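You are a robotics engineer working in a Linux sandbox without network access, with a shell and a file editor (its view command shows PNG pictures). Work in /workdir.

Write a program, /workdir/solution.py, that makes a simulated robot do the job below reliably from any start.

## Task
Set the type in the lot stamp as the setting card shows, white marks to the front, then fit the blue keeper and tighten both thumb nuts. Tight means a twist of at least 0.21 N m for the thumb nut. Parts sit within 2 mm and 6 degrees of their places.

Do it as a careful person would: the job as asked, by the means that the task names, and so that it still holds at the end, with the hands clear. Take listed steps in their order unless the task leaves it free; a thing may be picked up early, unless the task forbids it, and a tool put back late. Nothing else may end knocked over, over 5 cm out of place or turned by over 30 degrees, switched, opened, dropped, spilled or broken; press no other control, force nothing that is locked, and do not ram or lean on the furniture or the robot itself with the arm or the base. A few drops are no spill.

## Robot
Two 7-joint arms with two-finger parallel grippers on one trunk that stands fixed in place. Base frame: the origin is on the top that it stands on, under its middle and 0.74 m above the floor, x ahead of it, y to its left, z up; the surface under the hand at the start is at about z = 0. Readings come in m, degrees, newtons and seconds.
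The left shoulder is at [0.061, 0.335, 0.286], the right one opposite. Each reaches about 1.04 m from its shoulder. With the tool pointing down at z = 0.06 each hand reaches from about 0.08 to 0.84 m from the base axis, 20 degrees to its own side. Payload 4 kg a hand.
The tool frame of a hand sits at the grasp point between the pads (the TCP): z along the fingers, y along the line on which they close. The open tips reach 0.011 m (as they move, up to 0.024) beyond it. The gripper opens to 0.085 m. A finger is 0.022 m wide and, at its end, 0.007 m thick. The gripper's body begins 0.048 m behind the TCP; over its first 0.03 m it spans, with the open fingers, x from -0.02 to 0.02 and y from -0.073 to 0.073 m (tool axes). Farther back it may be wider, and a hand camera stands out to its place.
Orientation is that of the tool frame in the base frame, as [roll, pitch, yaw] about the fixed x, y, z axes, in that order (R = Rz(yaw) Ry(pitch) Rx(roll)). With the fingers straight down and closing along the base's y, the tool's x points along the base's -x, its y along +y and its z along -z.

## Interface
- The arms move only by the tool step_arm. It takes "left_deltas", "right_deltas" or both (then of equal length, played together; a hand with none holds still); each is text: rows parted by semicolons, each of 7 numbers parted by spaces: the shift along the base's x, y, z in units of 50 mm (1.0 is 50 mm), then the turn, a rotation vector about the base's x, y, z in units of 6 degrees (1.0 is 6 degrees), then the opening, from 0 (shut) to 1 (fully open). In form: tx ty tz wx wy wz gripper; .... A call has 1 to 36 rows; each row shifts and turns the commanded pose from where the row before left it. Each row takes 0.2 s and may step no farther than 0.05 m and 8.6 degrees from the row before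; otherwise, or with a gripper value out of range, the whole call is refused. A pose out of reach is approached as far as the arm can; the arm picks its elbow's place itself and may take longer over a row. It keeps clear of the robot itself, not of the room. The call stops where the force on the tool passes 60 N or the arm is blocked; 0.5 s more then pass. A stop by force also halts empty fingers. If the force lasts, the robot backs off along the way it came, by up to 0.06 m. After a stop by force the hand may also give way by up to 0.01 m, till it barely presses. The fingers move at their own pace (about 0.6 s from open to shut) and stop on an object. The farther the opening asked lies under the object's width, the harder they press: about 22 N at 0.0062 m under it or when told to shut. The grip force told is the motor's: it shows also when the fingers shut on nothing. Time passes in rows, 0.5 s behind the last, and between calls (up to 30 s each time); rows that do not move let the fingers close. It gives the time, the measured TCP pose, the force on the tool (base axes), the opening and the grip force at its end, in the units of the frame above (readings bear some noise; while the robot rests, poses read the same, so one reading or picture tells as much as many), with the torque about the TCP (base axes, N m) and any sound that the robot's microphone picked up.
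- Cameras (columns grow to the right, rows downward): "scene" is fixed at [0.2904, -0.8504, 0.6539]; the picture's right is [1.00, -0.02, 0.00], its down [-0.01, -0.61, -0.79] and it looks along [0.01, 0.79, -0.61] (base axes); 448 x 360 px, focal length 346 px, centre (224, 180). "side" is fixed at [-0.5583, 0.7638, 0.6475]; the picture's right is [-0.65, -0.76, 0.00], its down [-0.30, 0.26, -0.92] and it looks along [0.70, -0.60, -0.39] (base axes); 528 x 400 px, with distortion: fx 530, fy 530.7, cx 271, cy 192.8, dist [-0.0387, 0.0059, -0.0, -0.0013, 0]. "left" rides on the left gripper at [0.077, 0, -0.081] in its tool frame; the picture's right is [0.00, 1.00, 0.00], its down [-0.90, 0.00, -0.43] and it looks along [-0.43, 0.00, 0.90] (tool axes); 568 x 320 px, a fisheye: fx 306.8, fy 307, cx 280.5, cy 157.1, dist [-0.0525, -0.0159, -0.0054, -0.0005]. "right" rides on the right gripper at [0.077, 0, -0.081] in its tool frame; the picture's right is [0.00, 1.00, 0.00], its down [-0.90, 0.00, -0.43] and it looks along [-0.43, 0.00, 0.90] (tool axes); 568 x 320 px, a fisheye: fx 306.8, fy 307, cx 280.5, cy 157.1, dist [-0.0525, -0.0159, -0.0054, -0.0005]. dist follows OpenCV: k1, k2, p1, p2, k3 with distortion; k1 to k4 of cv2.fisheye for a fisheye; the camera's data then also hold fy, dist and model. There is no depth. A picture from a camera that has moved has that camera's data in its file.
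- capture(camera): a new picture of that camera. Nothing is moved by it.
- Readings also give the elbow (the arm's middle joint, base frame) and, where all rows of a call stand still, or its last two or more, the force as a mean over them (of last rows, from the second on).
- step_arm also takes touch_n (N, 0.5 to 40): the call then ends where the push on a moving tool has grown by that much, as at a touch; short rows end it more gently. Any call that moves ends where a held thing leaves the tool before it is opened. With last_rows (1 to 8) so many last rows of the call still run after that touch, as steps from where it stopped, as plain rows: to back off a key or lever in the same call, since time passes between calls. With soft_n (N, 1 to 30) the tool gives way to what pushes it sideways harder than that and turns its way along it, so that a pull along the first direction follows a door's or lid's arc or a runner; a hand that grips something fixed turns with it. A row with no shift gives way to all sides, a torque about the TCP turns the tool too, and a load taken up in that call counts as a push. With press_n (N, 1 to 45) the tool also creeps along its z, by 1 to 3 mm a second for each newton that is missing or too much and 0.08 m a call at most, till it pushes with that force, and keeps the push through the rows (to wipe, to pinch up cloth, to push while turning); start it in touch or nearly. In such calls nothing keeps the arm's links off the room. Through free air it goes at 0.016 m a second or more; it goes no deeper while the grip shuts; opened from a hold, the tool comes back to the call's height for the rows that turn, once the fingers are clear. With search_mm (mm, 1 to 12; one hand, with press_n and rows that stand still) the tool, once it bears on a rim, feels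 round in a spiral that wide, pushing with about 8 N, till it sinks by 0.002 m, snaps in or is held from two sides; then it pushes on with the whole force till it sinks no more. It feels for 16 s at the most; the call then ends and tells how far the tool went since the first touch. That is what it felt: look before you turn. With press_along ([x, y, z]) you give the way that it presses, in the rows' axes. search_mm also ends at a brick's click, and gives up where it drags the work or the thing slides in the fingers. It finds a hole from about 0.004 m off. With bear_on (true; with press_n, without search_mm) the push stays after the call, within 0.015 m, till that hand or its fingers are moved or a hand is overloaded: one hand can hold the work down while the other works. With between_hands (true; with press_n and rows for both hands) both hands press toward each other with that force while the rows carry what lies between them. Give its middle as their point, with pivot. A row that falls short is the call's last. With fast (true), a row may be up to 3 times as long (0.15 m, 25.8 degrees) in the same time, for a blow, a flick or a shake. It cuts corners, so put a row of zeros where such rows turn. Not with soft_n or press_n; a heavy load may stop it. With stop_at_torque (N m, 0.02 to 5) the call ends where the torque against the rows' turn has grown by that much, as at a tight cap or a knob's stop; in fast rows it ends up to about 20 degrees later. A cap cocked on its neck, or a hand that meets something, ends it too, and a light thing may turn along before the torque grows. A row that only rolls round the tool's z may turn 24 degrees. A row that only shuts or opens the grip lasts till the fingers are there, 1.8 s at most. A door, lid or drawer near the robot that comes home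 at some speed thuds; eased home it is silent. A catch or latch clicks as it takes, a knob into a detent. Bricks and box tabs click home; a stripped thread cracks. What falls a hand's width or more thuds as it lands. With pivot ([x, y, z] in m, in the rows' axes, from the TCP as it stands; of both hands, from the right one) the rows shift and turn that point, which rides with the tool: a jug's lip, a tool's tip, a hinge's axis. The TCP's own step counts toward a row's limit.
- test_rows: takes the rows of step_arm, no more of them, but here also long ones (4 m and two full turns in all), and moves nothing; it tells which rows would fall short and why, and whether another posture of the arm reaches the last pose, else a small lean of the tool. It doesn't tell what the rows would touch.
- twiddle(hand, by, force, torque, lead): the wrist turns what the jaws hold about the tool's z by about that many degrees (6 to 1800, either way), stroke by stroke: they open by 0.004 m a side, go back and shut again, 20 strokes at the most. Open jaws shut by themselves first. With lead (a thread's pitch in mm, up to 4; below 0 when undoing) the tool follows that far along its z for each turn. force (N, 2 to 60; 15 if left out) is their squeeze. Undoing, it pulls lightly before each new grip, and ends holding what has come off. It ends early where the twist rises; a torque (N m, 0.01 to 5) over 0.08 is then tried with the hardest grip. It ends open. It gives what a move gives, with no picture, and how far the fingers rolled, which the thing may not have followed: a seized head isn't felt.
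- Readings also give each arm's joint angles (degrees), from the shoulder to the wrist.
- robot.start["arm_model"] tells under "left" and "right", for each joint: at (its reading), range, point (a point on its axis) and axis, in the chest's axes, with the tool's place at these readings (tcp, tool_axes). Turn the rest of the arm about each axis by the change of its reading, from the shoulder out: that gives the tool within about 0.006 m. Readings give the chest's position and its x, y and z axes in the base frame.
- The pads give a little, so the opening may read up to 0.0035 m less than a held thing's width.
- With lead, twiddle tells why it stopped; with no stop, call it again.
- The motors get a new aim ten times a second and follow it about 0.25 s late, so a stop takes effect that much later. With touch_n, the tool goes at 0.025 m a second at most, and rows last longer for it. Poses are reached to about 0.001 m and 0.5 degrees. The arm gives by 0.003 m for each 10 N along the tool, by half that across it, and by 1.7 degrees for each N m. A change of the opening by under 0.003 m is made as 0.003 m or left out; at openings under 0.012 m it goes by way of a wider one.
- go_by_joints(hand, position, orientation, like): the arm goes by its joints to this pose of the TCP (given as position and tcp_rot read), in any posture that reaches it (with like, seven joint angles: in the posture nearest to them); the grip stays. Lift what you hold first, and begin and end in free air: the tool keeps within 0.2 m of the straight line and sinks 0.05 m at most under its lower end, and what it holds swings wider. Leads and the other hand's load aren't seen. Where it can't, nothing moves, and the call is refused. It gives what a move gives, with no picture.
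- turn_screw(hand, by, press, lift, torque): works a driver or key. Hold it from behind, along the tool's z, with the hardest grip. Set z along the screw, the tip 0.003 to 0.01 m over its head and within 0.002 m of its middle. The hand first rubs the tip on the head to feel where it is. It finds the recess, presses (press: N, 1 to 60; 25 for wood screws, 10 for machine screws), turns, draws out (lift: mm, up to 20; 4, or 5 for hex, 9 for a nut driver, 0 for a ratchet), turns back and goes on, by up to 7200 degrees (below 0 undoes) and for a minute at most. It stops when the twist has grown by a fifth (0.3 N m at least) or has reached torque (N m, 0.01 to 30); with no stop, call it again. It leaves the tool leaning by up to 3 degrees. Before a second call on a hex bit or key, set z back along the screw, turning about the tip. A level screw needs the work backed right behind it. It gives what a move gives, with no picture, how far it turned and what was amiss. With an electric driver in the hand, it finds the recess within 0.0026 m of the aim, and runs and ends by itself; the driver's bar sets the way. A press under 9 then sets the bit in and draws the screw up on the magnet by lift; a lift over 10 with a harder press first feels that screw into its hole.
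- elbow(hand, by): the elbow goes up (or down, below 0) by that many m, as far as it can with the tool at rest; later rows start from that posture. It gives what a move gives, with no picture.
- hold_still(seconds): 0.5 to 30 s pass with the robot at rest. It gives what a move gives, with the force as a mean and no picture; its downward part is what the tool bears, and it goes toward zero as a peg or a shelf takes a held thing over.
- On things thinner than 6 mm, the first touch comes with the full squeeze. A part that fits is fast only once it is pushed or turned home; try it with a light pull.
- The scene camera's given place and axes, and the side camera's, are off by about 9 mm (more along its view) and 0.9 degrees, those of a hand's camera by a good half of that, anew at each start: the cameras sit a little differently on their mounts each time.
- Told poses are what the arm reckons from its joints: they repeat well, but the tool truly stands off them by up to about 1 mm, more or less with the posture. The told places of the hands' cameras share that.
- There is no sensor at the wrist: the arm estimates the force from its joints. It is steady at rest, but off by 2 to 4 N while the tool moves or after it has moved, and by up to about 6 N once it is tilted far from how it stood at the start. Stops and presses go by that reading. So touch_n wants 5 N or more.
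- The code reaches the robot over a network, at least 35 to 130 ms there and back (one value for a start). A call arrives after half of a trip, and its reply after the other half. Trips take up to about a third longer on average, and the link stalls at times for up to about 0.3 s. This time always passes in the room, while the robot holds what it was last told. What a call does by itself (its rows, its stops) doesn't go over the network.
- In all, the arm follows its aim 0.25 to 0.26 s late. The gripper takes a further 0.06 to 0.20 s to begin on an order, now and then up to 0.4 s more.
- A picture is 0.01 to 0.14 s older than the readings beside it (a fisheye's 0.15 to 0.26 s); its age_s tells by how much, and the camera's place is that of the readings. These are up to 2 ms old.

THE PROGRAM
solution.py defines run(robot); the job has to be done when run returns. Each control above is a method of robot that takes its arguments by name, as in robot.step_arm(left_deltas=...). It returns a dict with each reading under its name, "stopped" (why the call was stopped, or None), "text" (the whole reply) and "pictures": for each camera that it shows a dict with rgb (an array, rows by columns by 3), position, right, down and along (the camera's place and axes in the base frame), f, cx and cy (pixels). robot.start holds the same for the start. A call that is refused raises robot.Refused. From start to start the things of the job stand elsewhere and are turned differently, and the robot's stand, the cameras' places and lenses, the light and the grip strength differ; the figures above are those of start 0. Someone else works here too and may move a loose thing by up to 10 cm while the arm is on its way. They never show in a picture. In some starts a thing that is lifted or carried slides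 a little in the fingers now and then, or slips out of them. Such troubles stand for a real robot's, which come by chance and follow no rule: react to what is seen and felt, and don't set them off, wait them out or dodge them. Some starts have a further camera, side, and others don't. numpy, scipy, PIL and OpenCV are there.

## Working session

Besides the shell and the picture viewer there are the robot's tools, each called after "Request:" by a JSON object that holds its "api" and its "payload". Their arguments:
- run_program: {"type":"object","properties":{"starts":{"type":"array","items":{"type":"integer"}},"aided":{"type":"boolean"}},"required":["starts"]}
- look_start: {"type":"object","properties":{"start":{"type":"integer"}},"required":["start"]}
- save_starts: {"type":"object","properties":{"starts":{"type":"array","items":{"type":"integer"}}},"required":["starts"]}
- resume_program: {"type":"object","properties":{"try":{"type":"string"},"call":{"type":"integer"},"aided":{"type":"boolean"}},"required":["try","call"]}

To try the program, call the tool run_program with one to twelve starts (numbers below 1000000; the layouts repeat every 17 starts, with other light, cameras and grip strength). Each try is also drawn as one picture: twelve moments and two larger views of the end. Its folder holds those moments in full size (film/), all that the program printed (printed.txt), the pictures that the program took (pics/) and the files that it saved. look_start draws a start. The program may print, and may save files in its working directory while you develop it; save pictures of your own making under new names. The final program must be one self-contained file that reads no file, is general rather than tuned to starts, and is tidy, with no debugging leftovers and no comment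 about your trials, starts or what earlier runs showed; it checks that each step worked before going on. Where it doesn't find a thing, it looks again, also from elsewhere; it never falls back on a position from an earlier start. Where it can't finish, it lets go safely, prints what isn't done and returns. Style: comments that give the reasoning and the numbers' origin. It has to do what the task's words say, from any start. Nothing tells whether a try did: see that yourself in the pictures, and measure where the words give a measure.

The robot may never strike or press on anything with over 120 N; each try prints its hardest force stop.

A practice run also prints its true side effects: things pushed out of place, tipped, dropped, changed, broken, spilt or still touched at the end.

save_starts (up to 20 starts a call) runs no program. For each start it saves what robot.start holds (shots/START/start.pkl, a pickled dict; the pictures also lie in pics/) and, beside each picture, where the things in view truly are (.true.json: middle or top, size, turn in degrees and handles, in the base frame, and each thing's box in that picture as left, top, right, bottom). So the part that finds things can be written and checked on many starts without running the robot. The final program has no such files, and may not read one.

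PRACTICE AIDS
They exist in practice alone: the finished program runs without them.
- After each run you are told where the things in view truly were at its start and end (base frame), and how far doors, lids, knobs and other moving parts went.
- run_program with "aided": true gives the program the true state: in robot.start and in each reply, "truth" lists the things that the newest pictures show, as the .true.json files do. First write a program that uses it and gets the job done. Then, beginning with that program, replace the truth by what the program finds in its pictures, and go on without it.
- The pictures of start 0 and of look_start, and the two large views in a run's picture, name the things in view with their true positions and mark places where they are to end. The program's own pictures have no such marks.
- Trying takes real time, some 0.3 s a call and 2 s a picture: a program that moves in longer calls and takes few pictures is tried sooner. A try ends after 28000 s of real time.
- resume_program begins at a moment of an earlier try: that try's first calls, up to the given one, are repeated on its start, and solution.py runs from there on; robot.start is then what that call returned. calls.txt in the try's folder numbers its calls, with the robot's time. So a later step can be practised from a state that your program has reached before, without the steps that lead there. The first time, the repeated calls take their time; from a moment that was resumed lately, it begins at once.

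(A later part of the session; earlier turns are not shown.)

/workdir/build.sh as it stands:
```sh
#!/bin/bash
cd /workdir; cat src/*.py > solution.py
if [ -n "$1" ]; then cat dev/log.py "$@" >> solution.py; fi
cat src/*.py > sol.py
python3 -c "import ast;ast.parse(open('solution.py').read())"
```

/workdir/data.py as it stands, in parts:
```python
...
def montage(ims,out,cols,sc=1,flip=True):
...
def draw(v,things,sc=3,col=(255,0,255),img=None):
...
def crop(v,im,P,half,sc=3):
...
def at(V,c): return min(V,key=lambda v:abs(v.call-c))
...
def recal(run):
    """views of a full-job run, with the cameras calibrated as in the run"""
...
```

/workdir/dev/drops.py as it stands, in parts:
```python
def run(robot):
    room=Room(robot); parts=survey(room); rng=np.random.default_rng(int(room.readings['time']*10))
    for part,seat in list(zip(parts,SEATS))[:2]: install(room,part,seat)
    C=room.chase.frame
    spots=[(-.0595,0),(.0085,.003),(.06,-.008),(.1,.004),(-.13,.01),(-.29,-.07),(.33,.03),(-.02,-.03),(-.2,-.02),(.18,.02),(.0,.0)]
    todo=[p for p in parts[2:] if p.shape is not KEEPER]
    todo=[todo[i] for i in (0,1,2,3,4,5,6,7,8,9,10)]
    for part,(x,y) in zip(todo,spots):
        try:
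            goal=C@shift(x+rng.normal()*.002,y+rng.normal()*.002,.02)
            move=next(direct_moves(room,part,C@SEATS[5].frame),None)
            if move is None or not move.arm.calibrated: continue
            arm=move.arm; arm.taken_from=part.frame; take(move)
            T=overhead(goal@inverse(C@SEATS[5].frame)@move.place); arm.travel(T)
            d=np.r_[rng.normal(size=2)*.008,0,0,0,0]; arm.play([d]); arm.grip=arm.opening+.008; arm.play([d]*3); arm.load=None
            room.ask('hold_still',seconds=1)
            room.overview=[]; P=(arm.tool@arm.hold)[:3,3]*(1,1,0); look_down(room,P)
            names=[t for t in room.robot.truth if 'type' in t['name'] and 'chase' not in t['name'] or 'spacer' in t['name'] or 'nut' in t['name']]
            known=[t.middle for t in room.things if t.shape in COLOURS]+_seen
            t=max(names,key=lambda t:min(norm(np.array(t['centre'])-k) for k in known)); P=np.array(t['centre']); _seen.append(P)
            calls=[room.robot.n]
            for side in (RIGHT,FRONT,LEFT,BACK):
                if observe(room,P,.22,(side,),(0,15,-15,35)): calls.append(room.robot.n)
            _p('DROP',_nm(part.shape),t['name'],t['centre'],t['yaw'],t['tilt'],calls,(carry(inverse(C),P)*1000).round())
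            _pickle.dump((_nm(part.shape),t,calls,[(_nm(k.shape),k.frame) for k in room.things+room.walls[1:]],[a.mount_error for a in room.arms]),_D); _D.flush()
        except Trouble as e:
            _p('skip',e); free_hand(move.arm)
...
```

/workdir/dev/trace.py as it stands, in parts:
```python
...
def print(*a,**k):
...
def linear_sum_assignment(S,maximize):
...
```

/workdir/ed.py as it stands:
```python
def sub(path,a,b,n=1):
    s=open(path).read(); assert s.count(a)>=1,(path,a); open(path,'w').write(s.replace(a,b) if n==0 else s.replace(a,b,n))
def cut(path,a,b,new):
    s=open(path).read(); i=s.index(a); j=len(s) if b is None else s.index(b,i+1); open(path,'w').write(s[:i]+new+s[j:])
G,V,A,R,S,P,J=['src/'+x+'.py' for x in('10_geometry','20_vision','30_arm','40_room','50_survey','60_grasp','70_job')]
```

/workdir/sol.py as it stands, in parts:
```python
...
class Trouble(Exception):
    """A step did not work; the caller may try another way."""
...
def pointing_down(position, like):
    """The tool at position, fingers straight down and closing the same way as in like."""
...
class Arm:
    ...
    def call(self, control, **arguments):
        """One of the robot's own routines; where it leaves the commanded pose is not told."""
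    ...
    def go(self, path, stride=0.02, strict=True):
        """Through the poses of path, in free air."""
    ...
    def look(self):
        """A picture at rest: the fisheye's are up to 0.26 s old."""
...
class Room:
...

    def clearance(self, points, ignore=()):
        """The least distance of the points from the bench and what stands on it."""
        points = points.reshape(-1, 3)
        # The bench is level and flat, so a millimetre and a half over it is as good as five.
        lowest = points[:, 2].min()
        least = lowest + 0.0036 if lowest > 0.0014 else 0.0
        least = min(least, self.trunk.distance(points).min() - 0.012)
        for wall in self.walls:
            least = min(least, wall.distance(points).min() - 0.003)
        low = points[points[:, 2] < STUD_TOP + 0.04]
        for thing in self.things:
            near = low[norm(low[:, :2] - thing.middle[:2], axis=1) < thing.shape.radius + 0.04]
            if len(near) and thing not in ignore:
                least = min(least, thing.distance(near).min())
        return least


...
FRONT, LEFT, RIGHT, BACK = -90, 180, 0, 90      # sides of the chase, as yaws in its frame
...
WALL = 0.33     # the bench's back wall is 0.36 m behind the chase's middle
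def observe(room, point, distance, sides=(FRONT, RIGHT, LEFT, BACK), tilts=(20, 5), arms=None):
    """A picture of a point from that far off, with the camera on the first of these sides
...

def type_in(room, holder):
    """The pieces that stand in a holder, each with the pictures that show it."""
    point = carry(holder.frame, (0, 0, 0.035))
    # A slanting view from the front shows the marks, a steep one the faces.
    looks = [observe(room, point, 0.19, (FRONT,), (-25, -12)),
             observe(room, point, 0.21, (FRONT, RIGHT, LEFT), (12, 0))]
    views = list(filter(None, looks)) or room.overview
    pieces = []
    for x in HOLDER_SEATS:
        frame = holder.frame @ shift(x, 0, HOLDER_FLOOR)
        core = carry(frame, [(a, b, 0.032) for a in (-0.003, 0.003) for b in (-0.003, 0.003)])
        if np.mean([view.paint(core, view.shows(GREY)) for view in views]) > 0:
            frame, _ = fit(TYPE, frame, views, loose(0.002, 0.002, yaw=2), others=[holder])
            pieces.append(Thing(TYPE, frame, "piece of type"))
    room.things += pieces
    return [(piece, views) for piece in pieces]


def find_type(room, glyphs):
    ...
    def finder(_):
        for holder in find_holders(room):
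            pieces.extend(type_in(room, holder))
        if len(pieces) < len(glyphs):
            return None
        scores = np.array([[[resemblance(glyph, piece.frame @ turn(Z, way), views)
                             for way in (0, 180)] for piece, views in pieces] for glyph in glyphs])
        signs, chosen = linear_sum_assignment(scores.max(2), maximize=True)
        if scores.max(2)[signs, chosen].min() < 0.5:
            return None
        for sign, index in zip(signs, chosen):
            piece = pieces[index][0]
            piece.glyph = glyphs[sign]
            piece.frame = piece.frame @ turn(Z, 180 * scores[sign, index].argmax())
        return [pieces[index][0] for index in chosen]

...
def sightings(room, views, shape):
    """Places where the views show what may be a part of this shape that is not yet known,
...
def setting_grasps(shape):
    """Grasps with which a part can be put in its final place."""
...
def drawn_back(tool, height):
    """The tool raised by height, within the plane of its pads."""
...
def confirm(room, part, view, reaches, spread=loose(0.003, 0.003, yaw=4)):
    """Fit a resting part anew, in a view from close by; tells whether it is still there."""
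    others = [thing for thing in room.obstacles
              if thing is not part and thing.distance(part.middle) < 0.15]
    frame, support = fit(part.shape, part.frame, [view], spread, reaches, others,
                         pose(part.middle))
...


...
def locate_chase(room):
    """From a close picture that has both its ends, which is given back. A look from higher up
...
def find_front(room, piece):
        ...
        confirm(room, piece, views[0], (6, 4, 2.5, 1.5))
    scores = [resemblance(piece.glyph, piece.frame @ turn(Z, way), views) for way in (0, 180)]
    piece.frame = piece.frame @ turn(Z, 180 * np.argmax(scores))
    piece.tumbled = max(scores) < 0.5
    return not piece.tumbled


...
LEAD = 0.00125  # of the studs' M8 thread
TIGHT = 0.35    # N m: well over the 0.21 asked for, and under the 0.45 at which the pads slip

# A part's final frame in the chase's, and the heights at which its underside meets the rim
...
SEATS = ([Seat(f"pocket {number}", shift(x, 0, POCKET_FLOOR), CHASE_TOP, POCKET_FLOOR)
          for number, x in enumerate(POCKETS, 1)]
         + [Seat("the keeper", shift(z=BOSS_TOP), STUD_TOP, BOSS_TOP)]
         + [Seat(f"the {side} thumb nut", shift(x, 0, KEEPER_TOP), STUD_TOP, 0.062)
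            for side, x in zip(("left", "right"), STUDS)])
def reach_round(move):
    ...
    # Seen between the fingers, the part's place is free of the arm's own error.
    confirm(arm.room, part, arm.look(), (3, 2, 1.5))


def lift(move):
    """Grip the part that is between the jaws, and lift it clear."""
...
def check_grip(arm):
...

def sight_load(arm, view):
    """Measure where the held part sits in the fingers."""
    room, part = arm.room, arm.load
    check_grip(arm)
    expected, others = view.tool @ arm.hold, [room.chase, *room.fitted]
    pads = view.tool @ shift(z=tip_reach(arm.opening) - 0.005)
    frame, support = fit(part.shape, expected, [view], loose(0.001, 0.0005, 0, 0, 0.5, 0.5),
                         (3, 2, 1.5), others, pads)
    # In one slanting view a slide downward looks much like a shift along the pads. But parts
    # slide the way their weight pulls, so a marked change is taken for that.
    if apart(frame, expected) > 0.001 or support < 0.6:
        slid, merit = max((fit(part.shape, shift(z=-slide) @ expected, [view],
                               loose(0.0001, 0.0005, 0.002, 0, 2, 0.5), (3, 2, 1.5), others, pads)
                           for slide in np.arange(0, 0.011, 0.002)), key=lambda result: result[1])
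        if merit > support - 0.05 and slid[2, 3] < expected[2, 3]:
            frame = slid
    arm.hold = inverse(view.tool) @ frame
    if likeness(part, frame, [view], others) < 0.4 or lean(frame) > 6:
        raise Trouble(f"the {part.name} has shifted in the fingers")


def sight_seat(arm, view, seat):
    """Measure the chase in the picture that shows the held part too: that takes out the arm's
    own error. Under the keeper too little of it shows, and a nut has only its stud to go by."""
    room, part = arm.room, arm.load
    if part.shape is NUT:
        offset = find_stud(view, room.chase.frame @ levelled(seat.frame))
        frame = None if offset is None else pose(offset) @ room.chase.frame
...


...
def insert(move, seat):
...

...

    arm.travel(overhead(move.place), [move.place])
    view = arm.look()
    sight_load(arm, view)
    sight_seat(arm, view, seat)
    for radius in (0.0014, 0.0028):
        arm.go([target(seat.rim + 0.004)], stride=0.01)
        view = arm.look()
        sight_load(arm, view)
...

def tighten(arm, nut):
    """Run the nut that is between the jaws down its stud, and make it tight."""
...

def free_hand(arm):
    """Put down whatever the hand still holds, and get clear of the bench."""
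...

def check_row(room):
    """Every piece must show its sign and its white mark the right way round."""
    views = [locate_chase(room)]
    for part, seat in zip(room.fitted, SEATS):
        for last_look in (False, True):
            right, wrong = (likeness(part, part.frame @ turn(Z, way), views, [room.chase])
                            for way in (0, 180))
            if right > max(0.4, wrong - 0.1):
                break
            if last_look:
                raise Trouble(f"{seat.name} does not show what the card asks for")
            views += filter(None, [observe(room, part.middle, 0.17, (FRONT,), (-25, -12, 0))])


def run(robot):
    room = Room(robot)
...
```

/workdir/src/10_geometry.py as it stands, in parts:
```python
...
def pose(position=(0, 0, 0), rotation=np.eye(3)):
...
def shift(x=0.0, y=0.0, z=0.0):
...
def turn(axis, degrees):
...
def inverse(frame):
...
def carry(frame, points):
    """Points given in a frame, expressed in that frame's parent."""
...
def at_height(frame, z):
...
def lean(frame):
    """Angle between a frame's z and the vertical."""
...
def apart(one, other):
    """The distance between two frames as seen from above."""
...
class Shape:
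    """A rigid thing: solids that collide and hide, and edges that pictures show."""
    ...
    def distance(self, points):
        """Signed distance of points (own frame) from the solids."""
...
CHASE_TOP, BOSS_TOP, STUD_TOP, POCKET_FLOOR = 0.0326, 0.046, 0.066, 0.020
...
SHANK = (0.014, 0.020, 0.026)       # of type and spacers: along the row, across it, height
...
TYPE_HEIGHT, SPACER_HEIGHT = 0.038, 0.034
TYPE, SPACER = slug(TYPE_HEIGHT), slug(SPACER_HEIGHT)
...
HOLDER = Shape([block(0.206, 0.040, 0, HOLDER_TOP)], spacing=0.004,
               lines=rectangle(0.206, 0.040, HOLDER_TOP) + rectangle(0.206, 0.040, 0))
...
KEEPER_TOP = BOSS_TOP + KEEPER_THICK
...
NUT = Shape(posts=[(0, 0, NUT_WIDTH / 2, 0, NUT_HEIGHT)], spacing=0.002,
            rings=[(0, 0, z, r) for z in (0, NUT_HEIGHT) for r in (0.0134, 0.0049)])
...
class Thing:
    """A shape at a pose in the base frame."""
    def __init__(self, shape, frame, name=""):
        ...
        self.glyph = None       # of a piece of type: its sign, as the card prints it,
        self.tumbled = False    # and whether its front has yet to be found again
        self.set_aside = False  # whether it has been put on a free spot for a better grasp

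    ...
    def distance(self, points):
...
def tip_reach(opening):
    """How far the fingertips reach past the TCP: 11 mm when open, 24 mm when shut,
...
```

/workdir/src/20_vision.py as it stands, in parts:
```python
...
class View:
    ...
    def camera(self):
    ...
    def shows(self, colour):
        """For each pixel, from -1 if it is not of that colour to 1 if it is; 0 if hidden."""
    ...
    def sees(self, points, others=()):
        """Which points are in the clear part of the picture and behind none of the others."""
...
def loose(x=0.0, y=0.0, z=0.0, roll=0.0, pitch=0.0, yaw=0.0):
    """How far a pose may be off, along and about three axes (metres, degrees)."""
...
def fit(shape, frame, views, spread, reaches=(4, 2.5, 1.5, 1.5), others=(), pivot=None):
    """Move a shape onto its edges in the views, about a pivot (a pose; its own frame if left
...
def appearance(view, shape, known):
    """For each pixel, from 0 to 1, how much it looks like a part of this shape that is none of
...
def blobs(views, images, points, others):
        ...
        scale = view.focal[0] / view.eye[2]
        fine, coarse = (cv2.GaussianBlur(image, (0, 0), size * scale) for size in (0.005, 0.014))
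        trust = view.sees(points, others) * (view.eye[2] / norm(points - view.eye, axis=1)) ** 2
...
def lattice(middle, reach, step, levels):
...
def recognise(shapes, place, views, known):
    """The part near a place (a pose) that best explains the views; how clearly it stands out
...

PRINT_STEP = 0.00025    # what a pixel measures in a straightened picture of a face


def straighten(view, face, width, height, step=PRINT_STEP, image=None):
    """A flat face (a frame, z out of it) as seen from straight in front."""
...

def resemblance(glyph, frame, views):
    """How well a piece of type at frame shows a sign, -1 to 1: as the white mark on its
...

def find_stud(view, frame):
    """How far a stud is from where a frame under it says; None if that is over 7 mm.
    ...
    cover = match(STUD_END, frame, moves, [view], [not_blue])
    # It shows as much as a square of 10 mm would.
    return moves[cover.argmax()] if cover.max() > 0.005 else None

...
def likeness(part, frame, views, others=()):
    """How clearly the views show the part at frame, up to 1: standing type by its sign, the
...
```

```bash
cd /workdir && cat > e.py <<'EOF'
from ed import *
sub(V,'''    # It shows as much as a square of 10 mm would.
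    return moves[cover.argmax()] if cover.max() > 0.005 else None''','''    # It shows as much as a square of 4 to 6 mm would, the keeper's edges under 3 mm.
    return moves[cover.argmax()] if cover.max() > 0.0033 else None''')
sub(V,'''PRINT_STEP = 0.00025    # what a pixel measures in a straightened picture of a face
''','''PRINT_STEP = 0.00025    # what a pixel measures in a straightened picture of a face
# Where a piece of type bears its white mark and its mirrored face; z points out of each.
MARK, FACE = shift(0, -SHANK[1] / 2, 0.019) @ turn(X, 90), shift(z=TYPE_HEIGHT + 0.001)
''')
cut(V,'def resemblance(','def find_stud(','''def faces(view, face, others=()):
    """How squarely a view shows a face of 10 mm; 0 if that is edge on, turned away or hidden."""
    ray = view.eye - face[:3, 3]
    square = ray @ face[:3, 2] / norm(ray)
    rim = carry(face, lattice((0, 0), 0.005, 0.005, [0.001]))
    return square if square > 0.27 and view.sees(rim, others).all() else 0


def resemblance(glyph, frame, views):
    """How well a piece of type at frame shows a sign, -1 to 1: as the white mark on its
    front and, mirrored, as its face. Each counts by how squarely and closely it is seen."""
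    total, weights = 0.0, 1e-6
    for (face, sign, height), view in itertools.product(
            ((frame @ MARK, glyph, 0.0100), (frame @ FACE, glyph[:, ::-1], 0.0117)), views):
        weight = (faces(view, face) / norm(view.eye - face[:3, 3])) ** 2
        if not weight:
            continue
        patch, best = straighten(view, face, 0.0155, 0.017).mean(2).astype(np.float32), -1
        for stretch in (0.8, 0.9, 1.0, 1.1):
            rows = round(height / PRINT_STEP)
            columns = min(round(stretch * rows * sign.shape[1] / sign.shape[0]), 48)
            template = np.zeros((56, 50), np.float32)
            top, left = (56 - rows) // 2, (50 - columns) // 2
            template[top:top + rows, left:left + columns] = cv2.resize(sign, (columns, rows))
            template = cv2.GaussianBlur(template, (0, 0), 1.5)
            best = max(best, cv2.matchTemplate(patch, template, cv2.TM_CCOEFF_NORMED).max())
        total, weights = total + weight * best, weights + weight
    return total / weights


def marking(frame, views, others):
    """Above 0 if a piece of type has its white mark where frame says, below 0 if on the other
    side, 0 if neither side shows. The face cannot tell: some signs look alike both ways."""
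    evidence = 0
    for view, way in itertools.product(views, (1, -1)):
        side = frame @ turn(Z, 90 - 90 * way) @ MARK
        light = straighten(view, side, 0.009, 0.010, image=view.light)
        # In log brightness a mark stands out by 0.65 to 1.25, the grain of a back by under 0.25.
        contrast = np.ptp(np.percentile(light, (10, 95)))
        evidence += way * faces(view, side, others) * np.clip(contrast - 0.45, -0.25, 0.25)
    return evidence


def face_of(view, frame, length=0.012, width=0.013):
    return straighten(view, frame @ FACE, length, width, image=view.light)


def follow_face(face, frame, view):
    """Where a piece of type is that should be at frame, by an earlier picture of its face;
    and how well that matches, up to 1."""
    for _ in range(2):
        scores = cv2.matchTemplate(face_of(view, frame, 0.032, 0.017), face, cv2.TM_CCOEFF_NORMED)
        row, column = np.unravel_index(scores.argmax(), scores.shape) - np.add(scores.shape, -1) / 2
        move = frame[:3, :3] @ (column, -row, 0) * PRINT_STEP
        # In a slanting view a slide downward looks like a shift towards the camera. Parts slide
        # the way their weight pulls, so a marked shift that way is taken for a slide.
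        ray = (frame @ FACE)[:3, 3] + move - view.eye
        along = ray * -(move[:2] @ ray[:2]) / (ray[:2] @ ray[:2])
        frame = pose(move + along * (along[2] < -0.0009)) @ frame
    return frame, scores.max()


''')
sub(G,'''        self.tumbled = False    # and whether its front has yet to be found again
''','''        self.face = None        # its face, as seen between the fingers,
        self.tumbled = False    # and whether its front has yet to be found
''')
sub(S,'''        scores = np.array([[[resemblance(glyph, piece.frame @ turn(Z, way), views)
                             for way in (0, 180)] for piece, views in pieces] for glyph in glyphs])
        signs, chosen = linear_sum_assignment(scores.max(2), maximize=True)
        if scores.max(2)[signs, chosen].min() < 0.5:
            return None
        for sign, index in zip(signs, chosen):
            piece = pieces[index][0]
            piece.glyph = glyphs[sign]
            piece.frame = piece.frame @ turn(Z, 180 * scores[sign, index].argmax())
        return''','''        scores = np.array([[max(resemblance(glyph, piece.frame @ turn(Z, way), views)
                                for way in (0, 180)[:1 + piece.tumbled])
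                            for piece, views in pieces] for glyph in glyphs])
        signs, chosen = linear_sum_assignment(scores, maximize=True)
        if scores[signs, chosen].min() < 0.5:
            return None
        for sign, index in zip(signs, chosen):
            pieces[index][0].glyph = glyphs[sign]
        return''')
sub(S,'''    room.things += pieces
    return [(piece, views) for piece in pieces]''','''    room.things += pieces
    for piece in pieces:
        set_front(room, piece, views)
    return [(piece, views) for piece in pieces]''')
sub(S,'''def type_in(room, holder):''','''def set_front(room, piece, views):
    """Turn the frame of a standing piece of type the way that its white mark shows."""
    evidence = marking(piece.frame, views, room.around(piece))
    piece.frame = piece.frame @ turn(Z, 180 * (evidence < 0))
    piece.tumbled = abs(evidence) < 0.05


def type_in(room, holder):''')
sub(R,'''    def clearance(self, points''','''    def around(self, part):
        """The things that are near enough to hide some of a part."""
        return [thing for thing in self.obstacles
                if thing is not part and thing.distance(part.middle) < 0.15]

    def clearance(self, points''')
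sub(J,'''    others = [thing for thing in room.obstacles
              if thing is not part and thing.distance(part.middle) < 0.15]
    frame, support = fit(part.shape, part.frame, [view], spread, reaches, others,''','''    others = room.around(part)
    frame, support = fit(part.shape, part.frame, [view], spread, reaches, others,''')
sub(J,'''    scores = [resemblance(piece.glyph, piece.frame @ turn(Z, way), views) for way in (0, 180)]
    piece.frame = piece.frame @ turn(Z, 180 * np.argmax(scores))
    piece.tumbled = max(scores) < 0.5
    return not piece.tumbled
''','''    set_front(room, piece, views)
    piece.tumbled |= resemblance(piece.glyph, piece.frame, views) < 0.5
    return not piece.tumbled
''')
sub(J,'''    confirm(arm.room, part, arm.look(), (3, 2, 1.5))


def lift''','''    view = arm.look()
    confirm(arm.room, part, view, (3, 2, 1.5))
    part.face = face_of(view, part.frame)


def lift''')
cut(J,'def sight_load(','def sight_seat(','''def sight_load(arm, view):
    """Measure where the held part sits in the fingers."""
    room, part = arm.room, arm.load
    check_grip(arm)
    expected, others = view.tool @ arm.hold, [room.chase, *room.fitted]
    if part.shape is TYPE:
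        # Between dark pads and over its own shadow, its edges are too faint to go by.
        frame, score = follow_face(part.face, expected, view)
    else:
        pads = view.tool @ shift(z=tip_reach(arm.opening) - 0.005)
        frame, support = fit(part.shape, expected, [view], loose(0.001, 0.0005, 0, 0, 0.5, 0.5),
                             (3, 2, 1.5), others, pads)
        # As with type, what looks like a marked shift along the pads may be a slide downward.
        if apart(frame, expected) > 0.001 or support < 0.6:
            slid, merit = max((fit(part.shape, shift(z=-slide) @ expected, [view],
                                   loose(0.0001, 0.0005, 0.002, 0, 1, 0.5), (3, 2, 1.5), others,
                                   pads) for slide in np.arange(0, 0.011, 0.002)),
                              key=lambda result: result[1])
            if merit > support - 0.05 and slid[2, 3] < expected[2, 3] - 0.001:
                frame = slid
        score = likeness(part, frame, [view], others)
    if score < 0.5 or lean(frame) > 6:
        raise Trouble(f"the {part.name} has shifted in the fingers")
    arm.hold = inverse(view.tool) @ frame


''')
cut(J,'def tighten(','def free_hand(','''def sight_nut(room, nut, view):
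    """Find how far down its stud a nut is; tells whether it is on the stud at all."""
    others = room.around(nut)
    # One view cannot tell height from a shift, so the nut is kept on the stud's axis.
    frame, support = max((fit(NUT, at_height(nut.frame, z), [view], loose(0.0003, 0.0003, 0.002),
                              (3, 2, 1.5), others) for z in np.arange(KEEPER_TOP, STUD_TOP, 0.002)),
                         key=lambda result: result[1])
    nut.frame = at_height(nut.frame, frame[2, 3]) if support > 0.4 else nut.frame
    return support > 0.4 and likeness(nut, frame, [view], others) > 0.5


def twist(arm, nut, degrees, torque):
    """Turn the nut that is between the jaws; tells whether it resisted with that torque."""
    stopped = arm.call("twiddle", by=degrees, lead=1000 * LEAD, torque=torque)["stopped"]
    arm.grip = arm.opening
    if stopped and "torque" not in stopped:
        raise Trouble(f"the nut could not be turned: {stopped}")
    if not sight_nut(arm.room, nut, arm.look()):
        raise Trouble("the nut is not on its stud")
    # The hand follows the lead even if the pads slip, so it is brought back to the nut's height.
    grip_level = (nut.frame @ setting_grasps(NUT)[0].tool)[2, 3]
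    arm.go([pointing_down(at_height(arm.aim, grip_level)[:3, 3], arm.aim)], stride=0.003)
    return bool(stopped)


def tighten(arm, nut):
    """Run the nut that is between the jaws down its stud, and make it tight."""
    def to_go():
        return max(nut.frame[2, 3] - arm.room.chase.frame[2, 3] - KEEPER_TOP, 0)

    # A call has time for about 900 degrees.
    if not any(twist(arm, nut, min(360 * to_go() / LEAD + 240, 900), SNUG) for _ in range(8)):
        raise Trouble("the nut does not come down")
    if to_go() > 0.0025:
        raise Trouble("the nut binds before it is down")
    # The torque's reading chatters, so it must stop the turn twice. A weak grip slips on the
    # knurl before that, yet each stroke adds a little; then a lesser torque is the proof.
    firm = 0
    for _ in range(6):
        firm += twist(arm, nut, 60, FIRM)
        if firm == 2:
            break
    if not firm and not any(twist(arm, nut, 60, PROOF) for _ in range(3)):
        raise Trouble("the nut does not get tight")
    arm.go([drawn_back(arm.aim, 0.03)], stride=0.008)


''')
sub(J,'''TIGHT = 0.35    # N m: well over the 0.21 asked for, and under the 0.45 at which the pads slip
''','''# N m: a nut that has come down; the 0.21 asked for and a margin; what a strong grip can give.
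SNUG, PROOF, FIRM = 0.15, 0.24, 0.35
''')
cut(J,'def check_row(','def run(','''def check_row(room):
    """Every piece must show its sign, and its white mark must be to the front."""
    def is_right(part):
        return likeness(part, part.frame, views, [room.chase]) > 0.4 and (
            part.shape is SPACER or marking(part.frame, views, [room.chase]) > 0)

    views = [locate_chase(room)]
    for part, seat in zip(room.fitted, SEATS):
        if not is_right(part):
            views += filter(None, [observe(room, part.middle, 0.17, (FRONT,), (-25, -12, 0))])
            if not is_right(part):
                raise Trouble(f"{seat.name} does not show what the card asks for")


''')
EOF
python3 e.py && ./build.sh && cat t11.py drops.py | head -60; sed -n 166,220p runs/031_start3/trace.txt
```

```text
from drops import *
import time,sys
ims=[]; N=int(sys.argv[1])
for run in ('028_start0','028_start2'):
    room,D=load(run); C=lay.chase_of(lay.truths(int(run[-1]))); old=[]
    for shape,t,W,things in D:
        shape=TYPE if 'type' in t['name'] else SPACER
        P=np.array(t['centre']); known=[k for k in things+old if k.distance(P)<.15]; t0=time.time()
        # far detection
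        v=W[0]; im=appearance(v,shape,things+old); pts=lattice(P,.2,.004,np.array([.01,.025,.042])); B=blobs([v],[im],pts,[k for k in things if k.shape is CARD]+[room.trunk]); peaks=[]
        for i in range(6):
            j=B.argmax(); peaks.append('%.2f%s'%(B[j],'*' if norm(pts[j,:2]-P[:2])<.025 else '')); B[norm(pts[:,:2]-pts[j,:2],axis=1)<.03]=0
        th,cov,sup=recognise((shape,),pose(P+(.008,-.008,0)),W[1:1+N],known); old.append(th)
        print(t['name'][-10:],(carry(inverse(C),P)*1000).round(),t['tilt'],'|',((th.middle-P)*1000).round(1),round(lean(th.frame)),'cov %.2f sup %.2f'%(cov,sup),'%.1fs'%(time.time()-t0),' '.join(peaks))
        for v in W[1:3]: ims.append(crop(v,draw(v,[th],2),P,42,2))
montage(ims,'m.png',8,1)
import pickle,sol
from data import *
def load(run):
    room,V=views('runs/'+run); f=open(f'runs/{run}/drops.pkl','rb'); out=[]
    while True:
        try: kind,t,calls,things,mounts=pickle.load(f)
        except EOFError: break
        out.append((getattr(sol,kind),t,[at(V,c-0) for c in calls],[Thing(getattr(sol,n),F,n) for n,F in things]))
    for a,m in zip(room.arms,mounts): a.mount_error=m; a.mount_doubt=.0012
    for v in V: v.clear=v.clear_pixels()
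    return room,out
if __name__=='__main__':
    ims=[]
    for run in ('028_start0','028_start2'):
        room,D=load(run)
        for shape,t,W,things in D:
            for v in W[1:3]: ims.append(crop(v,draw(v,[],2),t['centre'],45,2))
    montage(ims,'m.png',10,.95)
 817.7 #508 >>> Trying again for pocket 11: the piece of type has slipped out of the fingers.
 821.3 #511 free_hand 
 833.5 #516 locate_chase sup 0.91 0.90 0.90 0.90 (374.7, -29.6, -89.98)
 846.0 #521 confirm False (-383.6 29.2 8.0|1.3 0.0) sup 0.37 like 
 863.9 #528 look_down [-0.43 -0.    0.  ]
 877.8 #535 look_down [-0.33  0.06  0.  ]
 877.8 #535 sightings n=2 0.33(-615 65 40) 0.32(-470 45 12) 0.30(-625 -110 12) 0.29(-625 -80 12) 0.29(-625 25 12)
 903.7 #546 recognise TYPE n=2 cov 0.59 sup 0.64 (-485.0 58.2 8.2|52.3 90.5)
 918.5 #552 recognise TYPE n=3 cov 0.54 sup 0.37 (-486.7 56.1 7.0|-32.4 90.0)
 931.2 #558 recognise TYPE n=4 cov 0.52 sup 0.31 (-487.5 56.0 7.0|-31.8 90.0)
 952.0 #568 recognise TYPE n=2 cov 0.59 sup 0.42 (-629.7 105.3 7.0|-89.4 90.0)
 958.9 #572 recognise TYPE n=3 cov 0.40 sup 0.28 (-629.8 113.7 7.0|-89.5 90.0)
 965.9 #576 recognise TYPE n=4 cov 0.35 sup 0.18 (-639.5 114.1 7.0|-75.5 90.0)
 976.4 #580 look_down [-0.35  0.12  0.  ]
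 976.4 #580 sightings n=3 0.35(-625 65 12) 0.34(-470 45 12) 0.31(-625 35 12) 0.30(-625 -75 12) 0.30(-605 215 40)
 994.8 #589 recognise TYPE n=2 cov 0.60 sup 0.45 (-630.7 54.8 1.3|-99.0 71.8)
1001.7 #593 recognise TYPE n=3 cov 0.41 sup 0.28 (-630.9 62.3 1.1|-100.1 74.1)
1008.8 #597 recognise TYPE n=4 cov 0.34 sup 0.15 (-630.6 51.3 7.0|103.1 90.0)
1028.0 #606 recognise TYPE n=2 cov 0.58 sup 0.42 (-630.8 -86.2 0.8|-102.2 75.7)
1041.4 #612 recognise TYPE n=3 cov 0.60 sup 0.37 (-631.5 -58.4 1.0|101.9 70.4)
1061.0 #619 recognise TYPE n=4 cov 0.43 sup 0.22 (-630.1 -98.0 7.0|90.9 90.0)
1074.0 #624 look_down [-0.25 -0.08  0.  ]
1074.0 #624 sightings n=4 0.34(-470 45 12) 0.33(-625 65 12) 0.32(-625 -70 12) 0.30(-625 15 12) 0.30(-605 215 40)
1099.6 #636 recognise TYPE n=2 cov 0.58 sup 0.43 (-630.7 20.6 1.0|104.1 74.1)
1106.5 #640 recognise TYPE n=3 cov 0.45 sup 0.25 (-632.9 17.6 1.6|137.6 74.6)
1113.5 #644 recognise TYPE n=4 cov 0.33 sup 0.18 (-639.3 66.3 7.0|-71.6 90.0)
1133.2 #654 recognise TYPE n=2 cov 0.58 sup 0.42 (-630.2 -57.8 1.7|-105.6 79.1)
1140.1 #658 recognise TYPE n=3 cov 0.41 sup 0.26 (-631.4 -36.1 -0.2|99.0 67.9)
1147.1 #662 recognise TYPE n=4 cov 0.33 sup 0.15 (-638.3 -81.1 7.0|73.1 90.0)
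1166.2 #676 call right go_by_joints  
1177.4 #687 look_down [-0.4  -0.25  0.  ]
1177.4 #687 sightings n=5 0.37(-470 45 12) 0.33(-625 65 12) 0.32(-625 -70 12) 0.31(-625 -140 12) 0.31(-615 -320 40)
1194.4 #697 recognise TYPE n=2 cov 0.61 sup 0.38 (-630.9 -123.5 2.0|103.7 73.0)
1207.5 #703 recognise TYPE n=3 cov 0.59 sup 0.32 (-629.7 -87.0 7.0|-92.7 90.0)
1227.0 #710 recognise TYPE n=4 cov 0.44 sup 0.19 (-631.4 -135.0 15.0|85.7 90.0)
1257.9 #719 call left go_by_joints  
1262.0 #720 call left elbow  
1298.2 #724 look_down [0.   0.12 0.  ]
1298.2 #724 sightings n=6 0.37(-470 45 12) 0.33(-625 65 12) 0.32(-625 -70 12) 0.31(-625 -140 12) 0.31(-615 -320 40)
1951.2 #1266 look_down [ 0.  -0.2  0. ]
1951.2 #1266 sightings n=6 0.37(-470 45 12) 0.33(-625 65 12) 0.32(-625 -70 12) 0.31(-625 -140 12) 0.31(-615 -320 40)
1986.5 #1270 look_down [ 0.3  -0.08  0.  ]
1986.5 #1270 sightings n=7 0.37(-470 45 12) 0.33(-625 65 12) 0.32(-625 -70 12) 0.31(-625 -140 12) 0.31(-615 -320 40)
2233.6 #1413 look_down [0.35 0.12 0.  ]
2233.6 #1413 sightings n=8 0.37(-470 45 12) 0.33(-625 65 12) 0.32(-625 -70 12) 0.31(-625 -140 12) 0.31(-615 -320 40)
2271.7 #1419 call right elbow  
2346.6 #1488 call right elbow  
2423.5 #1557 look_down [ 0.4  -0.25  0.  ]
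2423.5 #1557 sightings n=9 0.37(-470 45 12) 0.33(-625 65 12) 0.32(-625 -70 12) 0.31(-625 -140 12) 0.31(-615 -320 40)
2423.5 #1557 relocate TROUBLE cannot find the piece of type again
2423.5 #1557 recover TROUBLE cannot find the piece of type again
2423.5 #1557 install TROUBLE cannot find the piece of type again
2423.5 #1557 >>> Stopped, because cannot find the piece of type again. Not done: pocket 11, pocket 12, the keeper, the left thumb nut, the right thumb nut.
2454.3 #1558 free_hand 
2455.8 #1560 free_hand 
```

```bash
cd /workdir && cat > t18.py <<'EOF'
from data import *
room,V,F=recal('031_start3'); P=F@shift(-.4867,.0561,.007)
W=[v for v in V if 536<=v.call<=559]; print([(v.call,v.arm.name,v.arm.calibrated) for v in W])
known=[Thing(HOLDER,F@shift(-.3,.03))]
ims=[]
for n in (2,3,4):
    th,cov,sup=recognise((TYPE,),P,W[:n],known); print(n,(inverse(F)@th.frame)[:3,3]*1000,cov,sup)
for v in W: ims.append(crop(v,draw(v,[th],3),th.middle,50,3))
montage(ims,'m.png',4,1)
EOF
python3 t18.py; grep -n "calibrate" runs/031_start3/trace.txt
```

```text
[(542, 'left', False), (546, 'left', False), (552, 'right', False), (558, 'left', False)]
2 [-485.02547657   58.31239039    8.17172572] 0.58880374884326 0.6415094339622641
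3 [-486.57831152   56.05983813    6.98736297] 0.5377021826874073 0.3587174348697395
4 [-487.35497454   56.18623555    6.98736297] 0.5143180566883752 0.31124807395993837
6:  51.2 #40 calibrate right n=8 sup 0.94 [-3.6  3.9 -4.8]
```

View /workdir/m.png

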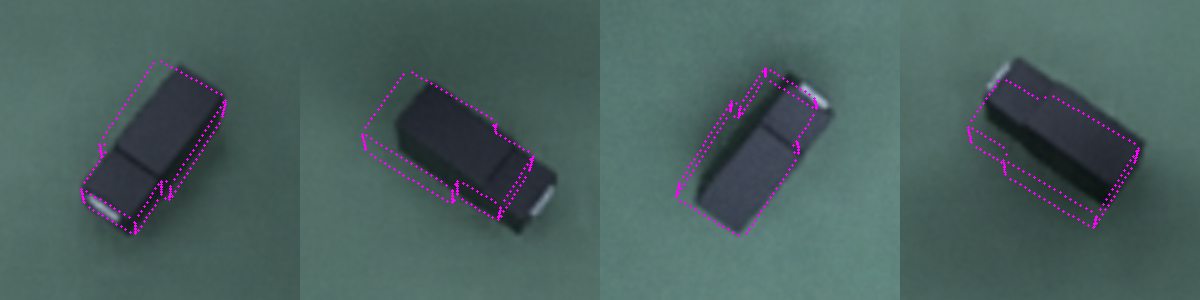

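```bash
cd /workdir && cat > e.py <<'EOF'
from ed import *
sub(V,'''        fine, coarse = (cv2.GaussianBlur(image''','''        # What is over 45 mm wide both ways, like the dark beyond the bench, is no part.
        image = cv2.morphologyEx(image, cv2.MORPH_TOPHAT, np.ones((int(0.045 * scale) | 1,) * 2))
        fine, coarse = (cv2.GaussianBlur(image''')
EOF
python3 e.py && ./build.sh && cat > t19.py <<'EOF'
from data import *
room,V,F=recal('031_start3')
W=[at(V,c) for c in (528,535,580,624,687,724)]
room.walls=[Thing(Shape([((-2, WALL, 0), (2, 1, 2))]), F, "wall")]
for n in (2,4,6):
    print(' '.join('%.2f(%.0f %.0f %.0f)'%(s,*(inverse(F)@p)[:3,3]*1000) for s,p in sightings(room,W[:n],TYPE)[:12]))
montage([v.rgb for v in W[:2]]+[255*appearance(v,TYPE,[]) for v in W[:2]],'m.png',2,1)
EOF
python3 t19.py; python3 t11.py 3 2>&1 | cut -c1-170
```

```text
0.39(-220 30 40) 0.33(-625 65 12) 0.32(-470 45 12) 0.30(-340 35 12) 0.30(-625 -110 12) 0.29(-305 30 40) 0.29(-625 -80 12) 0.29(-625 25 12) 0.29(-615 -30 40) 0.28(-625 -150 12) 0.27(-625 -180 12) 0.25(-90 0 40)
0.41(-220 30 40) 0.34(-470 45 12) 0.33(-625 65 12) 0.32(-340 30 40) 0.32(-300 30 40) 0.32(-625 -70 12) 0.30(-605 215 40) 0.30(-625 15 12) 0.30(-625 -115 12) 0.29(-625 -40 12) 0.29(-625 -150 12) 0.29(-605 115 40)
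0.40(-220 30 40) 0.37(-470 45 12) 0.33(-625 65 12) 0.33(-300 30 40) 0.32(-340 30 40) 0.32(-625 -70 12) 0.31(-625 -140 12) 0.31(-615 -320 40) 0.30(-605 215 40) 0.30(-625 15 12) 0.30(-625 -110 12) 0.29(-625 -40 12)
ter r type [33. 71.  7.] 90 | [0.7 1.8 0. ] 90 cov 0.61 sup 0.84 1.6s 0.25* 0.13 0.11* 0.10 0.10 0.10
ter g type [17. 19. 52.] 0 | [ 1.5  1.  -0.4] 0 cov 0.32 sup 0.67 2.1s 0.14 0.13* 0.13 0.12 0.10 0.10
ass spacer [85.  8. 40.] 90 | [ 1.2  0.7 -0.4] 90 cov 0.86 sup 0.89 2.2s 0.41* 0.00 0.00 0.00 0.00 0.00
three type [106.  82.   7.] 90 | [2.4 1.2 0. ] 90 cov 0.60 sup 0.86 1.6s 0.26* 0.10 0.09 0.09 0.09 0.09
 four type [-170.  -59.   11.] 90 | [ 1.2  1.7 -0.1] 93 cov 0.53 sup 0.80 1.7s 0.25* 0.12 0.12 0.11 0.11 0.09
 five type [-302. -111.   18.] 135 | [ 1.1  0.8 -0.6] 134 cov 0.64 sup 0.62 2.1s 0.33* 0.12 0.11 0.10 0.08 0.08
e two type [331.  35.  35.] 0 | [ 1.7 -0.3  0. ] 0 cov 0.45 sup 0.79 2.1s 0.20* 0.10 0.09 0.09 0.08 0.07
ass spacer [558.  -8.   7.] 90 | [ 1.3 -0.8  0. ] 90 cov 0.95 sup 0.75 2.0s 0.00 0.00 0.00 0.00 0.00 0.00
ter p type [160.  43.  10.] 90 | [1.1 0.7 0. ] 90 cov 0.53 sup 0.83 1.8s 0.22* 0.10 0.10 0.08 0.07 0.07
ter r type [-28.  -5.  40.] 90 | [ 1.1  0.1 -0.4] 90 cov 0.45 sup 0.76 2.4s 0.20* 0.14 0.11 0.11 0.11 0.10
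ter g type [61. 54.  7.] 90 | [ 0.4 -0.9  0. ] 90 cov 0.59 sup 0.92 1.7s 0.24* 0.12 0.09 0.09 0.08 0.08
ass spacer [ 61. -21.  50.] 0 | [ 0.7  0.5 -0.4] 0 cov 0.59 sup 0.94 2.4s 0.44* 0.00 0.00 0.00 0.00 0.00
three type [ 75. -23.  52.] 0 | [ 0.8 -0.2 -0.4] 0 cov 0.31 sup 0.81 2.3s 0.15* 0.13 0.11 0.08 0.07 0.07
 four type [-155.   -2.   10.] 90 | [1.  0.4 0. ] 90 cov 0.41 sup 0.84 2.3s 0.26 0.23* 0.18* 0.18 0.16 0.13
 five type [-330.  -29.    7.] 90 | [ 0.6 -0.3  0. ] 90 cov 0.67 sup 0.95 1.7s 0.24 0.23* 0.14 0.12 0.08 0.08
e two type [312.  17.  35.] 0 | [ 0.8 -0.3  0. ] 0 cov 0.43 sup 0.83 2.0s 0.22* 0.09 0.09 0.09 0.09 0.06
ass spacer [-100. -118.    7.] 90 | [ 0.1 -0.1  0. ] 90 cov 0.98 sup 0.83 2.1s 0.42* 0.00 0.00 0.00 0.00 0.00
seven type [-197.  -35.   19.] 0 | [1.  0.4 0. ] 0 cov 0.49 sup 0.89 1.8s 0.31* 0.22 0.19 0.16 0.16 0.15
ter p type [232. -11.   7.] 90 | [-0.2 -0.2  0. ] 90 cov 0.54 sup 0.86 1.7s 0.22* 0.12 0.09 0.09 0.09 0.08
```

```bash
cd /workdir && python3 t19.py >/dev/null; sed -n 1,400p runs/031_start3/calls.txt | tail -5; sed -n '725,760p' runs/031_start3/calls.txt | cut -c1-150
```

```text
396 667.3 s capture
397 669.0 s step_arm
398 670.1 s hold_still
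399 670.2 s capture
400 673.4 s step_arm
725 1298.8 s test_rows
726 1302.8 s step_arm
727 1332.8 s test_rows
728 1333.1 s test_rows
729 1333.4 s test_rows
730 1367.1 s step_arm
731 1367.2 s test_rows
732 1367.3 s test_rows
733 1367.5 s test_rows
734 1367.7 s test_rows
735 1367.9 s test_rows
736 1398.0 s test_rows
737 1398.1 s test_rows
738 1398.2 s test_rows
739 1398.3 s test_rows
740 1398.4 s test_rows
741 1398.5 s test_rows
742 1398.5 s test_rows
743 1398.7 s test_rows
744 1398.7 s test_rows
745 1398.8 s test_rows
746 1398.9 s test_rows
747 1399.0 s test_rows
748 1399.1 s test_rows
749 1399.2 s test_rows
750 1399.3 s test_rows
751 1399.4 s test_rows
752 1399.5 s test_rows
753 1399.6 s test_rows
754 1399.7 s test_rows
755 1399.8 s test_rows
756 1399.8 s test_rows
757 1399.9 s test_rows
758 1400.0 s test_rows
759 1400.1 s test_rows
760 1400.2 s test_rows
```

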